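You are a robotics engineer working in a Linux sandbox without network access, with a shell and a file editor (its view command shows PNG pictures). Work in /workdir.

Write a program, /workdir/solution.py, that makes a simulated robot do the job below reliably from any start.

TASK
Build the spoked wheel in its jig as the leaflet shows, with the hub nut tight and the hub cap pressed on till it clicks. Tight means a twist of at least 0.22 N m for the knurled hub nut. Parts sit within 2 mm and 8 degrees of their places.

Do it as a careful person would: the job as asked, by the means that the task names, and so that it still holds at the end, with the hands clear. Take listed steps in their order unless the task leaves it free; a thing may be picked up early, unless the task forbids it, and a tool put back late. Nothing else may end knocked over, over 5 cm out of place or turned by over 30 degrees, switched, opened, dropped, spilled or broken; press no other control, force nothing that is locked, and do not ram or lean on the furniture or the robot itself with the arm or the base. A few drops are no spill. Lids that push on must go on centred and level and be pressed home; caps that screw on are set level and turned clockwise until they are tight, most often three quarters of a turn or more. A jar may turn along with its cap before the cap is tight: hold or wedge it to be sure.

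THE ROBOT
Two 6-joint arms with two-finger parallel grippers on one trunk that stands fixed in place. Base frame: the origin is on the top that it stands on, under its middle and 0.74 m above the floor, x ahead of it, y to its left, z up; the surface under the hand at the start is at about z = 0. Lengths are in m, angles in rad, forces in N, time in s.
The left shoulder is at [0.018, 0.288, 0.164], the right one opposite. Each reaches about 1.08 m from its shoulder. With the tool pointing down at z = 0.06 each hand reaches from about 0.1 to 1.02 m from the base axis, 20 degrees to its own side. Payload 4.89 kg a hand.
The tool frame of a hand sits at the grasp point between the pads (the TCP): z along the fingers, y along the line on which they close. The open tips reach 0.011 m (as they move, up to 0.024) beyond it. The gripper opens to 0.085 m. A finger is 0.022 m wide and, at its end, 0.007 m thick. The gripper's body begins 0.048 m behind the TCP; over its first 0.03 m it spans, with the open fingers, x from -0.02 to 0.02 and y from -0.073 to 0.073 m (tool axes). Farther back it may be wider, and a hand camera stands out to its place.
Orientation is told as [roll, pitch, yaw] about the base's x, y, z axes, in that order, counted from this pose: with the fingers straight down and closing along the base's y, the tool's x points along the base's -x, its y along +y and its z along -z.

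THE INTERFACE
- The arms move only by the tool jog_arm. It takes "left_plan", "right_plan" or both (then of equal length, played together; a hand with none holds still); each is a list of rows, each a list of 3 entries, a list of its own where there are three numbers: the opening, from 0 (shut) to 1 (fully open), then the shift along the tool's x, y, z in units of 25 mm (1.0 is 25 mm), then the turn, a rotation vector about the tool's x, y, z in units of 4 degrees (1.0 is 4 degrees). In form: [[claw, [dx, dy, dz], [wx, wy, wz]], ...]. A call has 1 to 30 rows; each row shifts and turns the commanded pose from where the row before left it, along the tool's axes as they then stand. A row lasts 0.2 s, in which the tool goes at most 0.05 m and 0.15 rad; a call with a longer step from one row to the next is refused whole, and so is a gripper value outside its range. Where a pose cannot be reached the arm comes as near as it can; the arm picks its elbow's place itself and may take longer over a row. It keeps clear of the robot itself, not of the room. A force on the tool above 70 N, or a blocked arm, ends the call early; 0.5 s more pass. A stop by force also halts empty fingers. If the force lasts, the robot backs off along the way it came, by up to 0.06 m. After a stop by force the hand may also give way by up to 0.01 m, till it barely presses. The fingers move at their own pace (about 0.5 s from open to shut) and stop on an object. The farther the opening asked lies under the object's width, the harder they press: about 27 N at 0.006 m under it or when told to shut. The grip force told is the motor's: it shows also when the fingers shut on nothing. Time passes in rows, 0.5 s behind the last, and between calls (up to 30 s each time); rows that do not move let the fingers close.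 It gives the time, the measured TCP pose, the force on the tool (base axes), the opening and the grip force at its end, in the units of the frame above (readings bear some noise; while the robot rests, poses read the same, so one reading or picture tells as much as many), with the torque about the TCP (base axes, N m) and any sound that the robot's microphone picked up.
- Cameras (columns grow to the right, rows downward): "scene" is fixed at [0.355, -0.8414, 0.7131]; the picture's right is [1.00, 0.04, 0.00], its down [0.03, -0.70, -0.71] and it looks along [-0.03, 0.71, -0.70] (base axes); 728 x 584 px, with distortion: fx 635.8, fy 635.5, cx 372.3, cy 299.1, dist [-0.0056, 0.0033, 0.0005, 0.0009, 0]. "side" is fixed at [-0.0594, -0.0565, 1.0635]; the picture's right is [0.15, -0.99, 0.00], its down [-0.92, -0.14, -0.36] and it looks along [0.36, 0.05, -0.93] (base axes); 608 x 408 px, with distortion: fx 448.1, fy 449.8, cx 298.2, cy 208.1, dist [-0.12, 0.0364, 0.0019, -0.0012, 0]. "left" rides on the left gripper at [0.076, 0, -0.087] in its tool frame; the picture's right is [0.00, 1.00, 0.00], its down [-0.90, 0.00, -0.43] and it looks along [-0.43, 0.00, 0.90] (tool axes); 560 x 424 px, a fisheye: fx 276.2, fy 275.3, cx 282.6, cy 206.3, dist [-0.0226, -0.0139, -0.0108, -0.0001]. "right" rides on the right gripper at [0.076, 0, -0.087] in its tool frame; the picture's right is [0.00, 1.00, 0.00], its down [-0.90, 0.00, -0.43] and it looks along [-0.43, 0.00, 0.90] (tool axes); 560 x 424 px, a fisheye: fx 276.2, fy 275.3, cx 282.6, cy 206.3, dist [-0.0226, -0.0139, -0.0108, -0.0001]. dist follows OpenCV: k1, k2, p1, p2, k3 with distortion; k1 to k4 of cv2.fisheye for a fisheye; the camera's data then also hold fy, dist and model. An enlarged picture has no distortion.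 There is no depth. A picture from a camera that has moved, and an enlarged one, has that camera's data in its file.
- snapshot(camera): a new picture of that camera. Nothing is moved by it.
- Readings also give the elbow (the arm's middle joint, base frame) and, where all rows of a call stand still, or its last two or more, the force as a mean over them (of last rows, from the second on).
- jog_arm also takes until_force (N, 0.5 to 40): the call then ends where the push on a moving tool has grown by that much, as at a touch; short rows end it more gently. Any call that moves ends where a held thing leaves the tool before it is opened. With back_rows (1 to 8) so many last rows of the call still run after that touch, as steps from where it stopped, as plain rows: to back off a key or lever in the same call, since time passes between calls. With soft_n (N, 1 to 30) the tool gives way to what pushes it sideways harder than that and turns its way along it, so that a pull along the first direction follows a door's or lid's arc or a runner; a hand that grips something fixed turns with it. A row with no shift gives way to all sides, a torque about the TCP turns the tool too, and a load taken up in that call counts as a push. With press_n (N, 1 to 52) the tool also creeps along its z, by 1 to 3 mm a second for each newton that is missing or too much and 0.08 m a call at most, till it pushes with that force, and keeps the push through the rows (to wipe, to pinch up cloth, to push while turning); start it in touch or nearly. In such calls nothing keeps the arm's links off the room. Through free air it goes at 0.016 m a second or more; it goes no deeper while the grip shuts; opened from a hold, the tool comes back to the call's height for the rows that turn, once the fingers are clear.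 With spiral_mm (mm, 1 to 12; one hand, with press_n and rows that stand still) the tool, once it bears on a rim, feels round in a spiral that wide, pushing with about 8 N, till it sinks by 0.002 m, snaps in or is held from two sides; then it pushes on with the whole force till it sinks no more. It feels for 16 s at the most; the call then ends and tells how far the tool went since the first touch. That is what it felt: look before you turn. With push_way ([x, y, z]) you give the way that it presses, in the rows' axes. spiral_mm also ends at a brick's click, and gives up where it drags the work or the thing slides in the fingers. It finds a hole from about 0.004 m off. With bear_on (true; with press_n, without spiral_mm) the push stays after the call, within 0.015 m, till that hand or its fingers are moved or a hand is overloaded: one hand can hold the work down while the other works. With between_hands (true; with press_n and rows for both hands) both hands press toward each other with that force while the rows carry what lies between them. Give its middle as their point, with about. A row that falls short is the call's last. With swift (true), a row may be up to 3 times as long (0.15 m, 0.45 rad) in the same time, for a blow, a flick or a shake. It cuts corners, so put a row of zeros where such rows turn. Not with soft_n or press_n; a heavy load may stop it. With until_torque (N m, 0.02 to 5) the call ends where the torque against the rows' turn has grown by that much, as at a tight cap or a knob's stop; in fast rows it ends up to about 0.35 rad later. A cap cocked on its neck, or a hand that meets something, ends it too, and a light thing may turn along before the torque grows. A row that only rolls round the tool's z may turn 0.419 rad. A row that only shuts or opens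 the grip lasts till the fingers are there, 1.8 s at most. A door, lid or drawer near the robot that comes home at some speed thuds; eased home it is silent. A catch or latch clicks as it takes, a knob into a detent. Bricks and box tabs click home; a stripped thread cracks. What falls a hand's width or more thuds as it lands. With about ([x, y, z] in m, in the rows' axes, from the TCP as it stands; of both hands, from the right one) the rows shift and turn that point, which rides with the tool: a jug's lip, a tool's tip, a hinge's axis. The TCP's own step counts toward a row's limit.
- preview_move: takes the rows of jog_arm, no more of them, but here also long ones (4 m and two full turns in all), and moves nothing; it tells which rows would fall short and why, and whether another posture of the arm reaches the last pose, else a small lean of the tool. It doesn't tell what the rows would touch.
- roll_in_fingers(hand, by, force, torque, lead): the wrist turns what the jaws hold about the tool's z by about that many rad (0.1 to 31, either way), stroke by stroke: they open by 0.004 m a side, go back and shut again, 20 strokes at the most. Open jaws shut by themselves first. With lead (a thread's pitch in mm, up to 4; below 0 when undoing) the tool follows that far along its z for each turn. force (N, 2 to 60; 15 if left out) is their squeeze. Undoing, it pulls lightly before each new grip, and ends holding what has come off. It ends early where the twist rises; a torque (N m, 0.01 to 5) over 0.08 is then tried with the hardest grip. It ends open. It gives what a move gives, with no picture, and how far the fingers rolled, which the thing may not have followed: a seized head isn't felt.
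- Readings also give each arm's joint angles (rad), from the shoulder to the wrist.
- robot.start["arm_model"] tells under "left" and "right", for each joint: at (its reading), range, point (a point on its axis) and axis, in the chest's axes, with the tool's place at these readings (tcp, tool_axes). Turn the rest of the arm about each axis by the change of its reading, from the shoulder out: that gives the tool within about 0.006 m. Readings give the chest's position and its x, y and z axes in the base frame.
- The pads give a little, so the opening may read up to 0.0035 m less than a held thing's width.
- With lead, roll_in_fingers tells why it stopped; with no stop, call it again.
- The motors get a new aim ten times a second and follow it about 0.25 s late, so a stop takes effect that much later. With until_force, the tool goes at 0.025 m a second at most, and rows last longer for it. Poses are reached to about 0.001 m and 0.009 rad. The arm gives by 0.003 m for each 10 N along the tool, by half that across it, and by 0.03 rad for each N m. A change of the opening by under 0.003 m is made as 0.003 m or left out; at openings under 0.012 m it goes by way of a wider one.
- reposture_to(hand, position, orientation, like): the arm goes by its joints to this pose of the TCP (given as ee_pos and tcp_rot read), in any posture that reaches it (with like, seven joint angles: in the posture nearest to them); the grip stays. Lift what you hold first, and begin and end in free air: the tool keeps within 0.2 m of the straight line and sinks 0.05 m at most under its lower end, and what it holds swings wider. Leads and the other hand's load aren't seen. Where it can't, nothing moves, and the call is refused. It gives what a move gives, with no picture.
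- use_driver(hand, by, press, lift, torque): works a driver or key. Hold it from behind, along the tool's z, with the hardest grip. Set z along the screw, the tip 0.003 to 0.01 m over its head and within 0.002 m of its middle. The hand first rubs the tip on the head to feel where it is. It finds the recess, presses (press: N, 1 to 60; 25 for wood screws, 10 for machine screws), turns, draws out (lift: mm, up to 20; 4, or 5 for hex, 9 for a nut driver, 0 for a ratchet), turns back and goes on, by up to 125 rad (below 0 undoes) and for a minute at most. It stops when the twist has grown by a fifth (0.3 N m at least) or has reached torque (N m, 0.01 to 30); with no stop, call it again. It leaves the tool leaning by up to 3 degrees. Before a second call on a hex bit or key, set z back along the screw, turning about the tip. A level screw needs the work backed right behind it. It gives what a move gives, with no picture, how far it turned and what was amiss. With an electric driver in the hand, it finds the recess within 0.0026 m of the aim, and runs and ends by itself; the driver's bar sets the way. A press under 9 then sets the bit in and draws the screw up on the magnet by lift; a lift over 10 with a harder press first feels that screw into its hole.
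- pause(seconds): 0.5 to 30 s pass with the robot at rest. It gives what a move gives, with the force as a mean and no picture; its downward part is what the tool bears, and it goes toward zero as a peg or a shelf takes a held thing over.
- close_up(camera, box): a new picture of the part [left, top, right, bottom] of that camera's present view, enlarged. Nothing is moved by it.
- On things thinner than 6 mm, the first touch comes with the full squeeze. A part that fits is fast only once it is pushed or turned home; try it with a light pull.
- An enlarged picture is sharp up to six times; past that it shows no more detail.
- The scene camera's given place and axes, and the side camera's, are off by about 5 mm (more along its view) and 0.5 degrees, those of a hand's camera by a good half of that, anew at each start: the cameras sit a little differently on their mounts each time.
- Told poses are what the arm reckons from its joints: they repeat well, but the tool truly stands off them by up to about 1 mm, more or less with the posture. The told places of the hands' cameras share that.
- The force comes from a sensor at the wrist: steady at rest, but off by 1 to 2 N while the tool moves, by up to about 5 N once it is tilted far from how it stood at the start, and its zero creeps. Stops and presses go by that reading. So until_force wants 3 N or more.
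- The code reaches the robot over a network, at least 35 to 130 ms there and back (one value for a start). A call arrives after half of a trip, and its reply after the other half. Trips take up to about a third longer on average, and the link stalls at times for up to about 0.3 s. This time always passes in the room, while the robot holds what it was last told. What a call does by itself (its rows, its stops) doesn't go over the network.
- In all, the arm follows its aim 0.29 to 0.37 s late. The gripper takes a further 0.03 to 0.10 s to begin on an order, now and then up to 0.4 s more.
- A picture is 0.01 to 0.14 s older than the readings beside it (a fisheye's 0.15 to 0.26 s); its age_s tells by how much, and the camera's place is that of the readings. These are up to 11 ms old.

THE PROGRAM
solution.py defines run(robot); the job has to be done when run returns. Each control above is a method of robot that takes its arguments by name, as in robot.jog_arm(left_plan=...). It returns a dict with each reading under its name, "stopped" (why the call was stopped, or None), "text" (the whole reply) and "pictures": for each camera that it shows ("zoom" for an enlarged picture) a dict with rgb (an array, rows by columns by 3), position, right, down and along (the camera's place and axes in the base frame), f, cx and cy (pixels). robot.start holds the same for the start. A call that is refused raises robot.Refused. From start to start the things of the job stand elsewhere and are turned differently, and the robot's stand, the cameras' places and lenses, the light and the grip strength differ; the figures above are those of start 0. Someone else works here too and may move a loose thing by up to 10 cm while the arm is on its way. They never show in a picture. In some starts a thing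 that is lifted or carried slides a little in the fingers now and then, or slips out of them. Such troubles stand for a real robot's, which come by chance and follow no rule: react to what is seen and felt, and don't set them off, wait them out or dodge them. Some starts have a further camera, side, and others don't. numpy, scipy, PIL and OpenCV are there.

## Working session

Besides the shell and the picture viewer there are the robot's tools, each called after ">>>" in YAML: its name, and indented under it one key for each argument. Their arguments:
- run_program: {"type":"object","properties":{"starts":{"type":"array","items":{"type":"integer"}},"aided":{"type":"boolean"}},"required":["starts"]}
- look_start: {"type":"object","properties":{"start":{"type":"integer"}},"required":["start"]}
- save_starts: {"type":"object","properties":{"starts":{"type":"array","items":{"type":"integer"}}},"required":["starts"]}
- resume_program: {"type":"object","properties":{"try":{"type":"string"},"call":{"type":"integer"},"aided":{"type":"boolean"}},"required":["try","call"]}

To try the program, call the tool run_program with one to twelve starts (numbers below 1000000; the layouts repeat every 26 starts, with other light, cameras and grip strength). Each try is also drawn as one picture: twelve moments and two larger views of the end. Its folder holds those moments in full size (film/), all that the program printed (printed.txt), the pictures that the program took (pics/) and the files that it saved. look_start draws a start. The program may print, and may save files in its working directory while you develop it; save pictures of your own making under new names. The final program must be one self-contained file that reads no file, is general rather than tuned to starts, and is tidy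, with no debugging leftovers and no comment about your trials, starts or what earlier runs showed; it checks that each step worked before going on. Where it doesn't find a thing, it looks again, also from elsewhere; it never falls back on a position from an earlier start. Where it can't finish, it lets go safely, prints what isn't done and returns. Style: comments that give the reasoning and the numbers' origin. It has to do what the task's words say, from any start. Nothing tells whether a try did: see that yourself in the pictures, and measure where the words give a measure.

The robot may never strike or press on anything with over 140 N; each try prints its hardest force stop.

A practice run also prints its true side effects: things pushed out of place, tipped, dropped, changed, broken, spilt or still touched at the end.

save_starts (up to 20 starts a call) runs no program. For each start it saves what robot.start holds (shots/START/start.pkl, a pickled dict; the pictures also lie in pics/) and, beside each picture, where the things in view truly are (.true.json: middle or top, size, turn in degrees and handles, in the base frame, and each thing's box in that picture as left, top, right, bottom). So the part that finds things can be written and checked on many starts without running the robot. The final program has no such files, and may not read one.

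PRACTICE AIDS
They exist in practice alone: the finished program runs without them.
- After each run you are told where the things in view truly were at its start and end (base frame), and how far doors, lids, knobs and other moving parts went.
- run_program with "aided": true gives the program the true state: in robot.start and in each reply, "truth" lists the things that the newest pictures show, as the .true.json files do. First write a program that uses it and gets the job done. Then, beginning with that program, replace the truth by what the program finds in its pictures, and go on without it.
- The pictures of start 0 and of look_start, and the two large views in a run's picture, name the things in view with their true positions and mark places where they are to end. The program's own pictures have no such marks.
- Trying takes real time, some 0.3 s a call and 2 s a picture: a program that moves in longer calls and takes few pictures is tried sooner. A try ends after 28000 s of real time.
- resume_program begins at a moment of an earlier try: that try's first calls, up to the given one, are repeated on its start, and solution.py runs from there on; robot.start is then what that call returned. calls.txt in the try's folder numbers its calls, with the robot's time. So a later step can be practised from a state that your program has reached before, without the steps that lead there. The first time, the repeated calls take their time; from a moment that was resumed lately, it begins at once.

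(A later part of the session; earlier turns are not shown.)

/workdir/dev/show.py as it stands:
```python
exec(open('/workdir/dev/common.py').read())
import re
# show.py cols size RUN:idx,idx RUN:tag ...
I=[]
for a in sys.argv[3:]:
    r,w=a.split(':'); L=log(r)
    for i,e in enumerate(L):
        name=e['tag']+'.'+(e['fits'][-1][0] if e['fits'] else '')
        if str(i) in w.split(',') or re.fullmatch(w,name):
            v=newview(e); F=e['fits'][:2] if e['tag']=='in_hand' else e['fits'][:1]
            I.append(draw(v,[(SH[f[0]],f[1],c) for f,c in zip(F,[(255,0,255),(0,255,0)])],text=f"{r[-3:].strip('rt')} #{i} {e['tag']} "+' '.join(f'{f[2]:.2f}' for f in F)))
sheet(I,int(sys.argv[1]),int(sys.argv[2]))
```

```bash
cd /workdir; cat dev/tr.sh; dev/tr.sh 027_start18 60 270 200 | grep -v calibrate | head -40; echo; dev/tr.sh 027_start19 60 200 200 | grep -v calibrate | head -30
```

```text
#!/bin/bash
# tr.sh RUN from to
awk -v a=${2:-0} -v b=${3:-99999} '$1>=a && $1<=b' /workdir/runs/$1/trace.txt | grep -v "in_hand\|calibrate\|look_round$\| take \|do_step" | sed 's/; the commanded pose is now the measured one//; s/  */ /g' | cut -c1-${4:-210}
 85.2 #9 look_at hub [392.5 154.5 0. ] yaw 27.1 tilt 0.0 sup 0.62 
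 85.2 #9 look_at hub [392.5 154.5 0. ] yaw 27.1 tilt 0.0 sup 0.62 
 85.2 #9 look_at hub [410. 129.5 28. ] yaw -50.9 tilt 90.0 sup 0.20 
 85.2 #9 look_at hub [387.1 139.5 31.4] yaw -109.1 tilt 110.0 sup 0.28 
 85.2 #9 look_at ring [392.5 154.5 0. ] yaw 27.2 tilt 0.0 sup 0.90 
 85.2 !! hub: the hub is not where it was seen
 85.2 look_round 
 98.5 strays #11 [392.9 153.1 20. ] gone [] new [] [0.17, 0.13, 0.12, 0.09] 22s
 98.5 parts 15 
 98.5 look_round 
 139.9 strays #17 [306.7 164.8 20. ] gone [] new [] [0.2, 0.16, 0.13, 0.12] 26s
 139.9 parts 16 hub[ 55 -19 28]
 139.9 !! hub: the hub seems to lie where no hand can get at it
 139.9 look_round 
 182.9 strays #23 [ 54.7 -18.5 20. ] gone [] new [] [0.05, 0.05, 0.05, 0.05] 32s
 182.9 parts 15 
 182.9 look_round 
 224.5 strays #29 [392.9 153.1 20. ] gone [] new [] [0.24, 0.09, 0.09, 0.08] 33s
 224.5 parts 16 hub[242 151 28]
 261.2 #34 look_at hub [215.5 176. 28. ] yaw 146.2 tilt 90.0 sup 0.18 
 261.2 #34 look_at hub [242.6 165.6 -0. ] yaw -13.2 tilt 0.0 sup 0.22 
 261.2 #34 look_at hub [230.5 198.5 28. ] yaw -91.0 tilt 90.0 sup 0.41 
 261.2 #34 look_at hub [257.4 165.7 31.4] yaw 12.1 tilt 110.0 sup 0.25 
 261.2 #34 look_at ring [242.2 163.8 0. ] yaw 22.2 tilt 0.0 sup 0.24 
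 261.2 !! hub: the hub is not where it was seen
 261.2 look_round 

 86.7 #9 look_at hub [315.4 150.4 0. ] yaw 23.1 tilt 0.0 sup 0.66 
 86.7 #9 look_at hub [315.4 150.4 0. ] yaw 23.1 tilt 0.0 sup 0.66 
 86.7 #9 look_at hub [333.6 162.2 28. ] yaw 29.4 tilt 90.0 sup 0.22 
 86.7 #9 look_at hub [333.6 154.8 31.4] yaw 18.6 tilt 110.0 sup 0.20 
 86.7 #9 look_at ring [315.4 150.4 0. ] yaw 23.1 tilt 0.0 sup 0.89 
 86.7 !! hub: the hub is not where it was seen
 86.7 look_round 
 99.5 strays #11 [314.5 149.6 20. ] gone [] new [] [0.18, 0.17, 0.12, 0.11] 24s
 99.5 parts 15 
 99.5 look_round 
 140.6 strays #17 [306.6 164.4 20. ] gone [] new [] [0.18, 0.15, 0.12, 0.09] 25s
 140.6 parts 16 hub[146 371 21]
 176.3 #22 look_at hub [102. 367.9 31.4] yaw -164.7 tilt 110.0 sup 0.15 
 176.3 #22 look_at hub [134.1 377.8 0. ] yaw 21.2 tilt 0.0 sup 0.09 
 176.3 #22 look_at hub [101.6 371.6 28. ] yaw 27.8 tilt 90.0 sup 0.15 
 176.3 #22 look_at hub [133.2 408.5 31.4] yaw 88.9 tilt 110.0 sup 0.17 
 176.3 #22 look_at ring [134.2 385.3 -0. ] yaw 2.6 tilt 0.0 sup 0.16 
 176.3 !! hub: the hub is not where it was seen
 176.3 look_round 
```

```bash
cd /workdir; dev/tr.sh 027_start2 868 1085 170 | grep -v "touch\|look_at " | head -70
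```

```text
 883.6 strays #144 [ 90.6 -175.4 20. ] gone [] new ['nut [ 87.3 -187.2 5.5] yaw 0 tilt 0'] [0.96, 0.96, 0.96, 0.28] 14s
 901.9 #149 look_at_wheel RIM [306.6 -34.7 0. ] yaw -0.2 tilt 0.0 sup 0.74 
 901.9 #150 look_at_wheel hub [307. -34.1 14.5] yaw 64.6 tilt 0.0 sup 0.87 
 901.9 #151 look_at_wheel RIM [306.7 -34.7 0. ] yaw -0.2 tilt 0.0 sup 0.73 
 901.9 #152 look_at_wheel ring [307.3 -32. 31. ] yaw 18.4 tilt 0.0 sup 0.52 
 901.9 #153 unseated_spokes spoke [403.3 -34.5 26.5] yaw -0.6 tilt 0.0 sup 0.89 
 901.9 #153 unseated_spokes spoke [336.8 57.1 26.5] yaw 71.7 tilt 0.0 sup 0.91 
 901.9 #153 unseated_spokes spoke [228.8 22.9 26.5] yaw 144.1 tilt 0.0 sup 0.96 
 901.9 #153 unseated_spokes spoke [228.6 -91.6 26.5] yaw -143.8 tilt 0.0 sup 0.98 
 901.9 #153 unseated_spokes spoke [ 336.7 -125.7 26.5] yaw -72.4 tilt 0.0 sup 0.98 
 901.9 #153 unseated_spokes spoke [384.7 21.4 43.2] yaw 36.7 tilt 0.0 sup 0.72 
 901.9 #153 unseated_spokes spoke [277.5 57.3 43.2] yaw 111.7 tilt 0.0 sup 0.49 
 901.9 #153 unseated_spokes spoke [210.7 -34. 43.2] yaw -174.7 tilt 0.0 sup 0.37 
 901.9 #153 unseated_spokes spoke [ 277.2 -126.5 43.2] yaw -105.4 tilt 0.0 sup 0.55 
 901.9 #153 unseated_spokes spoke [384.3 -91.2 43.2] yaw -36.4 tilt 0.0 sup 1.00 
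 901.9 !! upper spoke 2: upper spoke 2 was knocked out of its seat
 901.9 look_round 
 915.4 strays #155 [306.7 -34.7 20. ] gone [] new ['spoke [247. -34.1 45.7] yaw 180 tilt 0', 'spoke [288.7 22.5 45.3] yaw 108 tilt 2'] [0.88, 0.87, 0.87, 0.87] 78s
 947.9 #160 look_at_wheel RIM [306.6 -34.9 0. ] yaw -0.2 tilt 0.0 sup 0.74 
 947.9 #161 look_at_wheel hub [306.6 -34.1 14.5] yaw 66.0 tilt 0.0 sup 0.86 
 947.9 #162 look_at_wheel RIM [306.5 -34.8 0. ] yaw -0.2 tilt 0.0 sup 0.72 
 947.9 #163 look_at_wheel ring [305.3 -32.1 31. ] yaw 11.5 tilt 0.0 sup 0.68 
 947.9 #164 unseated_spokes spoke [402.6 -34.4 26.5] yaw -0.5 tilt 0.0 sup 0.99 
 947.9 #164 unseated_spokes spoke [336.6 57.4 26.5] yaw 71.6 tilt 0.0 sup 0.91 
 947.9 #164 unseated_spokes spoke [228.9 22.7 26.5] yaw 144.0 tilt 0.0 sup 0.95 
 947.9 #164 unseated_spokes spoke [228.4 -91.6 26.5] yaw -143.9 tilt 0.0 sup 0.98 
 947.9 #164 unseated_spokes spoke [ 336.3 -125.7 26.5] yaw -72.5 tilt 0.0 sup 0.98 
 947.9 #164 unseated_spokes spoke [384.6 21.4 43.2] yaw 38.0 tilt 0.0 sup 0.56 
 947.9 #164 unseated_spokes spoke [ 276.8 -126.5 43.2] yaw -102.7 tilt 0.0 sup 0.37 
 947.9 #164 unseated_spokes spoke [384.1 -91.2 43.2] yaw -33.3 tilt 0.0 sup 0.49 
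 947.9 !! upper spoke 2: upper spoke 4 was knocked out of its seat
 947.9 look_round 
 960.1 strays #166 [306.5 -34.8 20. ] gone [] new ['spoke [355.1 -69.6 45.2] yaw -37 tilt 0', 'spoke [288.1 -92.1 44.4] yaw -108 tilt 0'] [0.89, 0.89, 0.89, 0.88] 73s
 992.6 #171 look_at_wheel RIM [306.7 -34.7 0. ] yaw -0.2 tilt 0.0 sup 0.74 
 992.6 #172 look_at_wheel hub [306.8 -34. 14.5] yaw 73.2 tilt 0.0 sup 0.83 
 992.6 #173 look_at_wheel RIM [306.7 -34.7 0. ] yaw -0.2 tilt 0.0 sup 0.74 
 992.6 #174 look_at_wheel ring [305.5 -32.1 31. ] yaw 13.2 tilt 0.0 sup 0.62 
 992.6 #175 unseated_spokes spoke [402.8 -34.4 26.5] yaw -0.8 tilt 0.0 sup 0.98 
 992.6 #175 unseated_spokes spoke [336.8 57.3 26.5] yaw 71.5 tilt 0.0 sup 0.93 
 992.6 #175 unseated_spokes spoke [229.1 22.8 26.5] yaw 144.0 tilt 0.0 sup 0.98 
 992.6 #175 unseated_spokes spoke [228.7 -91.4 26.5] yaw -143.8 tilt 0.0 sup 0.97 
 992.6 #175 unseated_spokes spoke [ 336.5 -125.5 26.5] yaw -72.4 tilt 0.0 sup 0.99 
 992.6 #175 unseated_spokes spoke [384.7 21.7 43.2] yaw 37.2 tilt 0.0 sup 0.59 
1026.7 took right [307.2 -33.3 69. ] yaw 89.8 tilt 0.4 None cost -0.0 op 0.0556 29.8
1026.7 set_down
1065.2 took right [247.1 -34. 63.7] yaw 0.4 tilt 0.7 None cost -0.1 op 0.0099 23.1
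1068.2 inhand [ 0.2 -0. -1.2] [-0. -0. 0.1]
1068.2 #179 look_at_wheel RIM [307. -35.3 0. ] yaw 0.1 tilt 0.0 sup 0.74 
1068.2 #180 look_at_wheel ring [306.8 -35. 31. ] yaw 4.8 tilt 0.0 sup 0.44 
1068.2 !! upper spoke 2: the spoke has slid too far in the fingers
1068.2 set_down
1081.4 #181 look_at_wheel RIM [306.8 -35.4 0. ] yaw 0.1 tilt 0.0 sup 0.76 
1081.4 #182 look_at_wheel hub [306.8 -34.6 14.5] yaw 76.0 tilt 0.0 sup 0.78 
1081.4 #183 look_at_wheel RIM [306.9 -35.2 0. ] yaw 0.1 tilt 0.0 sup 0.76 
1081.4 #184 look_at_wheel ring [306.9 -34.9 31. ] yaw 7.4 tilt 0.0 sup 0.40 
1081.4 #185 unseated_spokes spoke [402.9 -35. 26.5] yaw -0.9 tilt 0.0 sup 0.93 
1081.4 #185 unseated_spokes spoke [336.8 56.7 26.5] yaw 71.4 tilt 0.0 sup 0.96 
1081.4 #185 unseated_spokes spoke [228.9 22.1 26.5] yaw 144.1 tilt 0.0 sup 0.96 
1081.4 #185 unseated_spokes spoke [229. -92.5 26.5] yaw -143.0 tilt 0.0 sup 0.98 
1081.4 #185 unseated_spokes spoke [ 336.8 -125.9 26.5] yaw -71.9 tilt 0.0 sup 0.94 
1081.4 #185 unseated_spokes spoke [384.9 20.9 43.2] yaw 40.9 tilt 0.0 sup 0.32 
1081.4 !! upper spoke 1: upper spoke 1 was knocked out of its seat
1081.4 look_round 
```

```bash
cd /workdir; dev/tr.sh 027_start15 273 425 190 | head -24; echo; dev/tr.sh 027_start20 527 875 190 | head -50; grep -n "" runs/027_start20/calls.txt | awk -F'[ :]+' 'NR>325 && NR<329' | cut -c1-300
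```

```text
 273.4 !! lower spoke 5: the spoke DROPPED at [317. -68. 126.]
 273.4 look_round 
 283.2 strays #36 [317.2 -67.9 20. ] gone [] new ['spoke [233.5 -51.3 27.7] yaw -76 tilt 12'] [0.94, 0.94, 0.17, 0.16] 45s
 315.1 #41 look_at_wheel RIM [305.9 -35.1 0. ] yaw 0.3 tilt 0.0 sup 0.90 
 315.1 #42 look_at_wheel hub [306. -34.7 14.5] yaw 0.5 tilt 0.0 sup 0.88 
 315.1 #43 unseated_spokes spoke [402.1 -34. 26.5] yaw 0.2 tilt 0.0 sup 0.93 
 315.1 #43 unseated_spokes spoke [335. 57.3 26.5] yaw 72.1 tilt 0.0 sup 0.98 
 315.1 #43 unseated_spokes spoke [227.2 20.7 26.5] yaw 144.8 tilt 0.0 sup 0.98 
 315.1 #43 unseated_spokes spoke [228.1 -92.7 26.5] yaw -143.4 tilt 0.0 sup 0.86 
 322.5 #44 look_at spoke [242.6 -85.6 33.1] yaw -76.1 tilt 11.9 sup 0.98 
 322.5 #44 look_at spoke [242.7 -85.8 32.7] yaw -76.1 tilt 11.4 sup 0.96 
 330.6 touch False [-0.3 -0.2 -0.1] F [-0.5 -0.8 0.9]
 335.2 !! lower spoke 5: the spoke was not between the fingers as they closed
 335.2 look_round 
 347.9 strays #46 [234.1 -51.1 20. ] gone [] new ['spoke [232.9 -51.1 26.1] yaw -77 tilt 14'] [0.92, 0.86, 0.61, 0.26] 41s
 380.3 #51 look_at_wheel RIM [305.7 -34.7 0. ] yaw 0.3 tilt 0.0 sup 0.93 
 380.3 #52 look_at_wheel hub [305.9 -34. 14.5] yaw 0.5 tilt 0.0 sup 0.87 
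 380.3 #53 unseated_spokes spoke [401.9 -33.6 26.5] yaw 0.3 tilt 0.0 sup 0.99 
 380.3 #53 unseated_spokes spoke [334.8 57.6 26.5] yaw 72.1 tilt 0.0 sup 0.93 
 380.3 #53 unseated_spokes spoke [227. 21. 26.5] yaw 144.9 tilt 0.0 sup 0.97 
 380.3 #53 unseated_spokes spoke [228.3 -92.3 26.5] yaw -143.3 tilt 0.0 sup 0.95 
 380.3 !! lower spoke 5: the spoke seems to lie where no hand can get at it
 380.3 look_round 
 391.1 strays #55 [232.9 -51.1 20. ] gone [] new [] [0.22, 0.2, 0.05, 0.05] 39s

 527.1 !! upper spoke 1: the spoke DROPPED at [330. 44. 126.]
 527.1 look_round 
 537.7 strays #64 [330.2 43.5 20. ] gone [] new ['spoke [330.7 40.1 32.5] yaw -5 tilt 2'] [0.97, 0.97, 0.97, 0.95] 37s
 570.7 #69 look_at_wheel RIM [306.3 -34.5 0. ] yaw 0.2 tilt 0.0 sup 0.90 
 570.7 #70 look_at_wheel hub [306.3 -35.5 14.5] yaw 149.8 tilt 0.0 sup 0.99 
 570.7 #71 unseated_spokes spoke [402.3 -34.8 26.5] yaw 1.2 tilt 0.0 sup 0.96 
 570.7 #71 unseated_spokes spoke [335.4 56.9 26.5] yaw 72.4 tilt 0.0 sup 0.93 
 570.7 #71 unseated_spokes spoke [228.5 21.6 26.5] yaw 143.1 tilt 0.0 sup 0.95 
 570.7 #71 unseated_spokes spoke [228.6 -92.2 26.5] yaw -144.3 tilt 0.0 sup 1.00 
 570.7 #71 unseated_spokes spoke [ 336.4 -125.9 26.5] yaw -71.5 tilt 0.0 sup 0.96 
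 578.8 #72 look_at spoke [366.8 37.4 30. ] yaw -5.1 tilt 2.4 sup 1.00 
 578.8 #72 look_at spoke [366.9 37.4 29.8] yaw -5.1 tilt 2.5 sup 1.00 
 590.8 touch False [-0.3 0.6 0.2] F [ 0.9 -0.4 0.7]
 595.4 !! upper spoke 1: the spoke was not between the fingers as they closed
 595.4 look_round 
 606.1 strays #74 [331. 40.6 20. ] gone [] new ['spoke [329.9 33.3 42.6] yaw 2 tilt 17'] [0.68, 0.62, 0.59, 0.54] 39s
 639.1 #79 look_at_wheel RIM [306.2 -34.6 0. ] yaw 0.2 tilt 0.0 sup 0.90 
 639.1 #80 look_at_wheel hub [306.3 -35.6 14.5] yaw 155.5 tilt 0.0 sup 0.98 
 639.1 #81 unseated_spokes spoke [401.9 -35.3 26.5] yaw -1.1 tilt 0.0 sup 0.66 
 639.1 #81 unseated_spokes spoke [335.6 56.6 26.5] yaw 71.9 tilt 0.0 sup 0.96 
 639.1 #81 unseated_spokes spoke [228.5 21.6 26.5] yaw 143.0 tilt 0.0 sup 0.96 
 639.1 #81 unseated_spokes spoke [228.3 -92.3 26.5] yaw -144.9 tilt 0.0 sup 0.99 
 639.1 #81 unseated_spokes spoke [ 336. -125.9 26.5] yaw -72.1 tilt 0.0 sup 0.97 
 648.2 #82 look_at spoke [364.3 35. 30.3] yaw 3.5 tilt 16.7 sup 0.78 
 648.2 #82 look_at spoke [364.1 35. 29.9] yaw 3.6 tilt 17.3 sup 0.75 
 660.2 touch False [ 0.2 0.3 -0.1] F [1.4 0.6 0.3]
 664.7 !! upper spoke 1: the spoke was not between the fingers as they closed
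 664.7 look_round 
 674.8 strays #84 [330.4 32.9 20. ] gone [] new ['spoke [328.5 41. 32.9] yaw -1 tilt 3'] [0.93, 0.54, 0.5, 0.43] 39s
 707.8 #89 look_at_wheel RIM [306.3 -34.5 0. ] yaw 0.2 tilt 0.0 sup 0.90 
 707.8 #90 look_at_wheel hub [306.3 -35.4 14.5] yaw 155.5 tilt 0.0 sup 0.99 
 707.8 #91 unseated_spokes spoke [402. -35.2 26.5] yaw -1.1 tilt 0.0 sup 0.61 
 707.8 #91 unseated_spokes spoke [335.7 57.1 26.5] yaw 71.8 tilt 0.0 sup 0.90 
 707.8 #91 unseated_spokes spoke [228.7 21.7 26.5] yaw 142.9 tilt 0.0 sup 0.98 
 707.8 #91 unseated_spokes spoke [228.3 -92. 26.5] yaw -144.9 tilt 0.0 sup 0.96 
 707.8 #91 unseated_spokes spoke [ 336. -125.5 26.5] yaw -72.1 tilt 0.0 sup 0.99 
 716.0 #92 look_at spoke [365.2 41. 30.5] yaw -0.5 tilt 2.7 sup 0.93 
 716.0 #92 look_at spoke [365.2 41. 30.2] yaw -0.6 tilt 2.8 sup 0.98 
 724.2 touch False [ 0.1 0.2 -0.1] F [ 0.8 -0.1 0.3]
 728.7 !! upper spoke 1: the spoke was not between the fingers as they closed
 728.7 look_round 
 739.0 strays #94 [329.2 41.3 20. ] gone [] new ['spoke [328.9 41. 32.3] yaw -1 tilt 3'] [0.97, 0.59, 0.57, 0.43] 35s
 772.0 #99 look_at_wheel RIM [306.1 -34.5 0. ] yaw 0.2 tilt 0.0 sup 0.89 
 772.0 #100 look_at_wheel hub [306.2 -35.5 14.5] yaw 155.5 tilt 0.0 sup 0.96 
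 772.0 #101 unseated_spokes spoke [402.1 -35. 26.5] yaw -0.9 tilt 0.0 sup 0.65 
 772.0 #101 unseated_spokes spoke [335.5 56.8 26.5] yaw 71.8 tilt 0.0 sup 0.99 
 772.0 #101 unseated_spokes spoke [228.4 21.8 26.5] yaw 142.9 tilt 0.0 sup 0.96 
 772.0 #101 unseated_spokes spoke [228.2 -92.1 26.5] yaw -144.9 tilt 0.0 sup 0.98 
 772.0 #101 unseated_spokes spoke [ 335.9 -125.6 26.5] yaw -72.1 tilt 0.0 sup 0.99 
 779.9 #102 look_at spoke [365.4 40.8 30. ] yaw -1.5 tilt 3.0 sup 0.99 
326:326 648.2 s jog_arm
327:327 648.3 s close_up
328:328 654.7 s preview_move
```

```bash
cd /workdir; python3 dev/show.py 3 480 027_start15:36,44,46 027_start20:64,72,74; cp view/s.jpg view/s2.jpg; python3 dev/t15.py 027_start20 64 | cut -c1-700; echo; python3 dev/t15.py 027_start15 36 | cut -c1-700
```

```text
spoke [0.331 0.04  0.032] 2.4147036477972774 [(0.97, 2), (0.97, 2), (0.97, 2), (0.95, 2), (0.59, 0)]
124 0.4 [('left', np.float64(6.0), (np.float64(-0.013137336595659299), 0), 10, 26, np.float64(2.7)), ('right', np.float64(6.1), (np.float64(-0.013137336595659299), 0), 10, 26, np.float64(2.7)), ('left', np.float64(6.1), (np.float64(-0.013137336595659299), 0), 10, 17, np.float64(1.4)), ('right', np.float64(6.2), (np.float64(-0.013137336595659299), 0), 10, 17, np.float64(1.4))]
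grasp 0 0.01
[[0, 0, 3], [0, 0, 6], [0, 0, 9], [0, 0, 12], [-3, 0, 15], [-3, 0, 18], [-3, 0, 21], [-3, 0, 24], [-3, 0, 27], [-3, 0, 30], [-3, 0, 33], [-3, 0, 36], [-3, 0, 39], [-3, 0, 42]] 4.218531847000122
1.8 2.2 | 4.5 5.2 | 4.5 8.2 | 4.5 10.9 | 4.7 10.9 | 6.1 11.5 | 6.8 12.1 | 6.8 13.1 | 6.8 14.5 | 6.8 16.2 | 7.7 18.1 | 9.4 20.2 | 11.7 22.2 | 14.3 23.9 | 17.0 25.8 | 

spoke [ 0.233 -0.051  0.028] 11.891717723701952 [(0.94, 12), (0.94, 12), (0.17, 87), (0.16, 35), (0.13, 14)]
16 0.2 [('right', np.float64(6.7), (np.float64(0.45749337532783985), 0), 10, 26, np.float64(0.8)), ('left', np.float64(6.8), (np.float64(0.45749337532783985), 0), 10, 26, np.float64(0.8)), ('right', np.float64(6.8), (np.float64(0.24250662467216033), 0), 10, 26, np.float64(1.9)), ('left', np.float64(6.9), (np.float64(0.24250662467216033), 0), 10, 26, np.float64(1.9))]
grasp 0 0.01
[[3, 3, 0], [6, 0, 3], [6, -3, 6], [6, -3, 9], [6, -3, 12], [6, -3, 15], [6, -3, 18], [6, -3, 21], [6, -3, 24], [6, -3, 27], [6, -3, 30], [6, -3, 33], [6, -3, 36], [6, -3, 39], [6, -3, 42]] 4.006619930267334
2.7 1.9 | 2.7 1.7 | 4.6 6.8 | 5.3 8.4 | 5.6 9.0 | 7.0 10.0 | 9.3 11.6 | 10.6 13.6 | 10.6 15.9 | 10.7 18.3 | 11.6 20.9 | 13.1 22.4 | 14.9 24.0 | 17.1 25.9 | 19.5 27.9 | 22.0 29.8 | 
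```

View /workdir/view/s2.jpg

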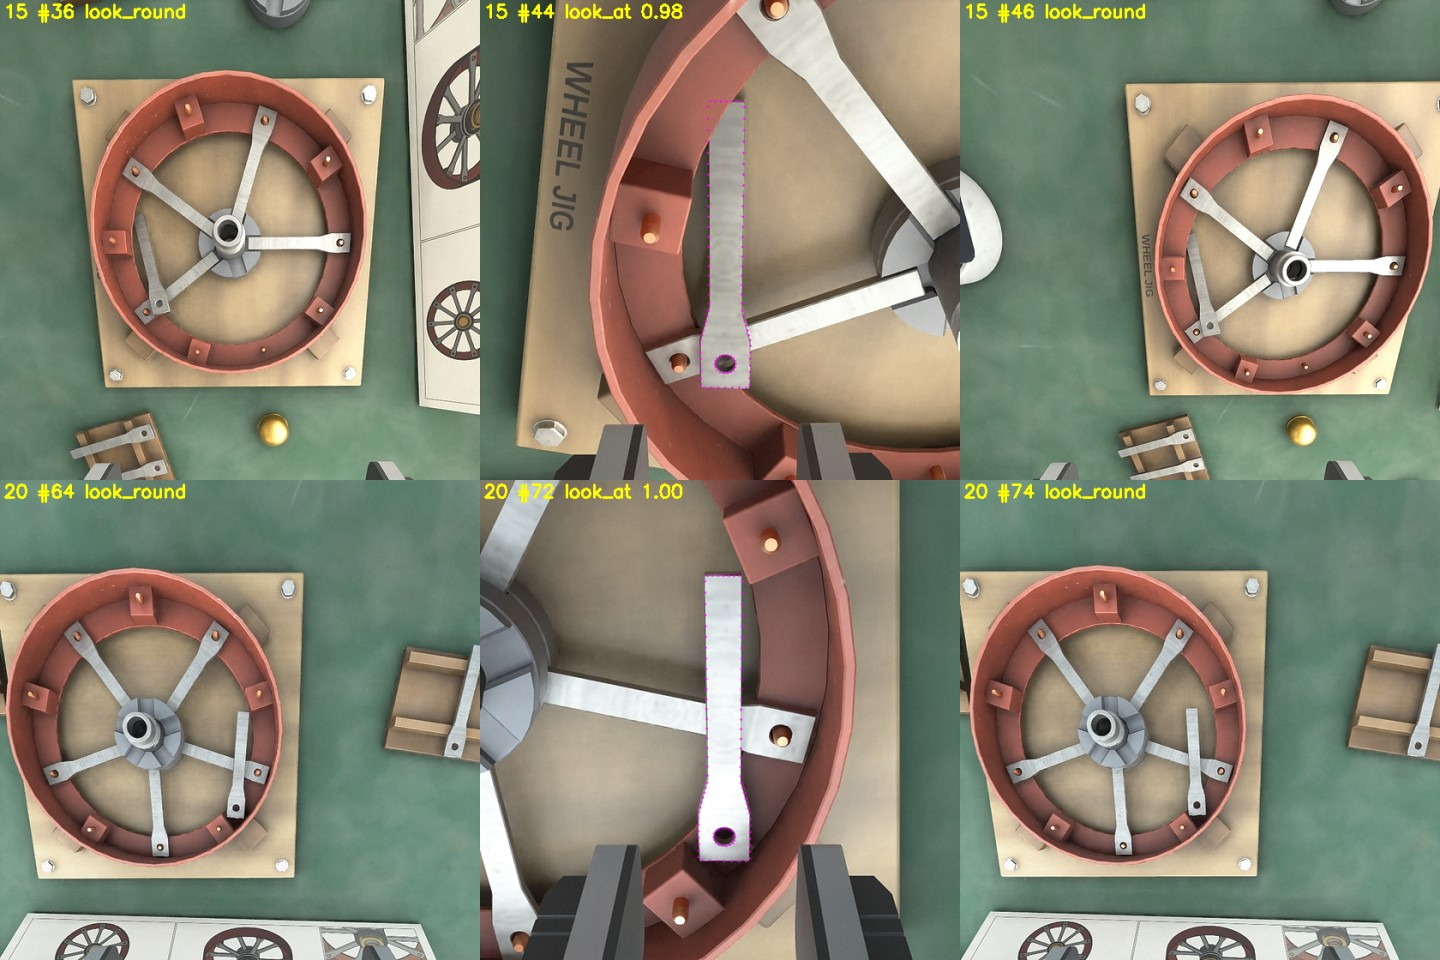

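```bash
cd /workdir; dev/tr.sh 027_start16 100 1250 170 | grep -v "unseated\|look_at_wheel\|check_seat\|seated\|inhand" | grep -B4 -A2 '!!' | grep -v "look_round" | head -75
```

```text
 103.5 touch True [0.6 0. 4.2] F [-0.2 -0.4 -3.1]
 118.8 #14 look_at spoke [292.5 292.5 20. ] yaw -10.6 tilt 0.0 sup 0.38 
 118.8 #14 look_at spoke [228.5 304.3 20. ] yaw 170.7 tilt 0.0 sup 0.34 
 118.8 !! lower spoke 1: the spoke is not where it was seen
 129.5 strays #16 [253.5 289.8 20. ] gone [] new ['spoke [255.8 289.4 20.9] yaw -12 tilt 4'] [0.95, 0.94, 0.62, 0.52] 38s
--
 255.2 touch True [0.3 0. 4.3] F [-0.7 0. 0.2]
 269.0 #38 look_at spoke [282.8 243.3 20. ] yaw -11.6 tilt 0.0 sup 1.00 
 273.7 touch False [-0.4 -0.6 0.3] F [-0.8 -0.2 0. ]
 276.7 took right [247.6 250.6 40.3] yaw 168.4 tilt 0.0 None cost 0.1 op 0.0099 26.0
 285.8 !! lower spoke 4: the spoke DROPPED at [334. -15. 126.]
 296.1 strays #40 [333.7 -14.6 20. ] gone [] new ['spoke [340.7 -45.3 32.7] yaw -113 tilt 87'] [0.79, 0.75, 0.74, 0.53] 41s
--
 355.2 set_down
 363.1 touch True [-0.1 0.2 13.3] F [0. 1. 1.1]
 370.1 #49 look_at spoke [387.6 340.5 -0. ] yaw 156.7 tilt 0.0 sup 0.95 
 375.7 touch False [0.4 0.3 0.7] F [-0.3 -0.5 -0.2]
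 380.1 !! lower spoke 4: the spoke was not between the fingers as they closed
 391.4 strays #51 [420.7 326.3 20. ] gone [] new ['spoke [415.6 315.1 2. ] yaw 157 tilt 0'] [0.99, 0.98, 0.98, 0.98] 37s
 429.9 #59 look_at spoke [382.6 329.6 -0. ] yaw 157.2 tilt 0.0 sup 0.95 
 435.4 touch False [ 0.1 -0.4 0. ] F [-0.6 0. -0.4]
 440.2 !! lower spoke 4: the spoke was not between the fingers as they closed
 451.1 strays #61 [415.8 315.6 20. ] gone [] new ['spoke [412.1 308.4 2. ] yaw 156 tilt 0'] [0.97, 0.97, 0.97, 0.97] 41s
 489.4 #69 look_at spoke [379.8 323. -0. ] yaw 156.2 tilt 0.0 sup 0.95 
 495.1 touch False [-0.2 -0.1 1.2] F [-0.3 -0.1 0. ]
 499.6 !! lower spoke 4: the spoke was not between the fingers as they closed
 510.2 strays #71 [412.7 308.5 20. ] gone [] new ['spoke [417.5 321.6 2. ] yaw 157 tilt 0'] [0.97, 0.96, 0.96, 0.96] 40s
 549.1 #79 look_at spoke [385.3 335.9 0. ] yaw 156.8 tilt 0.0 sup 0.95 
 554.7 touch False [ 0. -0.1 -0.3] F [-0.4 0. -0.4]
 557.6 took right [431.3 316.2 25.8] yaw -23.2 tilt 0.0 None cost 0.6 op 0.0099 21.5
 569.7 * jog_arm 288 {'until_force': 6} | stopped in row 4 (right hand): the held thing left the tool | None [270.3 -62.7 59.4] [-0.7, -0.3, 1.5] [0.05, -0.12, -0.04] 0.0
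 569.7 !! lower spoke 4: the spoke slipped out of the fingers
 580.0 strays #84 [259. -70.8 20. ] gone [] new ['spoke [256.1 -67.4 33.1] yaw -148 tilt 6'] [0.9, 0.57, 0.48, 0.4] 44s
--
 739.2 touch True [0.3 0. 3.6] F [-0.6 -0.8 -0.8]
 749.3 #115 look_at spoke [ 243.3 -246.5 20. ] yaw 10.4 tilt 0.0 sup 0.99 
 757.5 touch False [-0. -1. -0.6] F [-0.4 0. -1.5]
 760.4 took right [ 207.9 -253. 42.4] yaw 10.4 tilt 14.3 None cost 0.9 op 0.0099 25.7
 766.0 !! upper spoke 2: the spoke DROPPED at [288. 22. 125.]
 775.9 strays #117 [288.2 22. 20. ] gone [] new ['spoke [312.2 23.7 40.7] yaw 104 tilt 15'] [0.82, 0.81, 0.19, 0.09] 31s
--
 944.8 touch True [ 0.5 -0.3 3. ] F [0.8 1.2 0.6]
 955.5 #146 look_at spoke [ 257.6 -324.2 20. ] yaw 9.9 tilt 0.0 sup 0.93 
 959.9 touch False [-0.2 -0.5 0.8] F [1. 1. 0.5]
 962.8 took left [ 222.1 -330.4 40.3] yaw 9.9 tilt 0.0 None cost -0.0 op 0.0099 26.6
 966.8 !! upper spoke 5: the spoke DROPPED at [335. -56. 126.]
 977.4 strays #148 [334.6 -56.4 20. ] gone [] new ['spoke [352.6 -51. 33. ] yaw -106 tilt 88'] [0.75, 0.66, 0.59, 0.58] 30s
--
1055.0 #159 look_at spoke [450.5 280. -0. ] yaw -35.3 tilt 0.0 sup 0.46 
1055.0 #159 look_at spoke [393. 320.7 -0. ] yaw 144.7 tilt 0.0 sup 0.97 
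1063.0 #160 look_at spoke [392.3 320.8 -0. ] yaw 144.7 tilt 0.0 sup 0.96 
1069.6 touch False [ 0.1 -0.2 0.4] F [0.9 0.4 0.2]
1074.5 !! upper spoke 5: the spoke was not between the fingers as they closed
1088.4 strays #162 [421.7 300. 20. ] gone [] new ['spoke [426. 305.2 2. ] yaw 145 tilt 0'] [1.02, 1.01, 1.01, 1.01] 41s
1129.5 #172 look_at spoke [396.9 325.9 -0. ] yaw 144.7 tilt 0.0 sup 0.99 
1135.0 touch False [-0.3 0.8 0.7] F [ 0.8 1. -0.1]
1139.8 !! upper spoke 5: the spoke was not between the fingers as they closed
1153.9 strays #174 [426.3 305.1 20. ] gone [] new ['spoke [430. 310. 2.] yaw 146 tilt 0'] [1.02, 1.01, 1.01, 1.01] 41s
--
1233.1 #194 look_at cover [ 359.8 -232.1 -0. ] yaw 0.0 tilt 0.0 sup 0.80 
1239.8 touch False [ 0.4 -0.2 -0.7] F [1.3 1.3 0.2]
1242.8 took left [ 359.8 -232.1 21.3] yaw -60.0 tilt 0.0 None cost -0.3 op 0.0555 36.4
1244.4 * jog_arm 671 {} | None | thud [ 358.9 -232.7 128.4] [1.1, 0.9, -0.8] [-0.12, 0.16, -0.01] 0.0699
1244.4 !! cover: the cover DROPPED at [ 359. -232. 112.]
```

```bash
cd /workdir; python3 dev/show.py 2 560 027_start16:14,49
```

```text
(no output)
```

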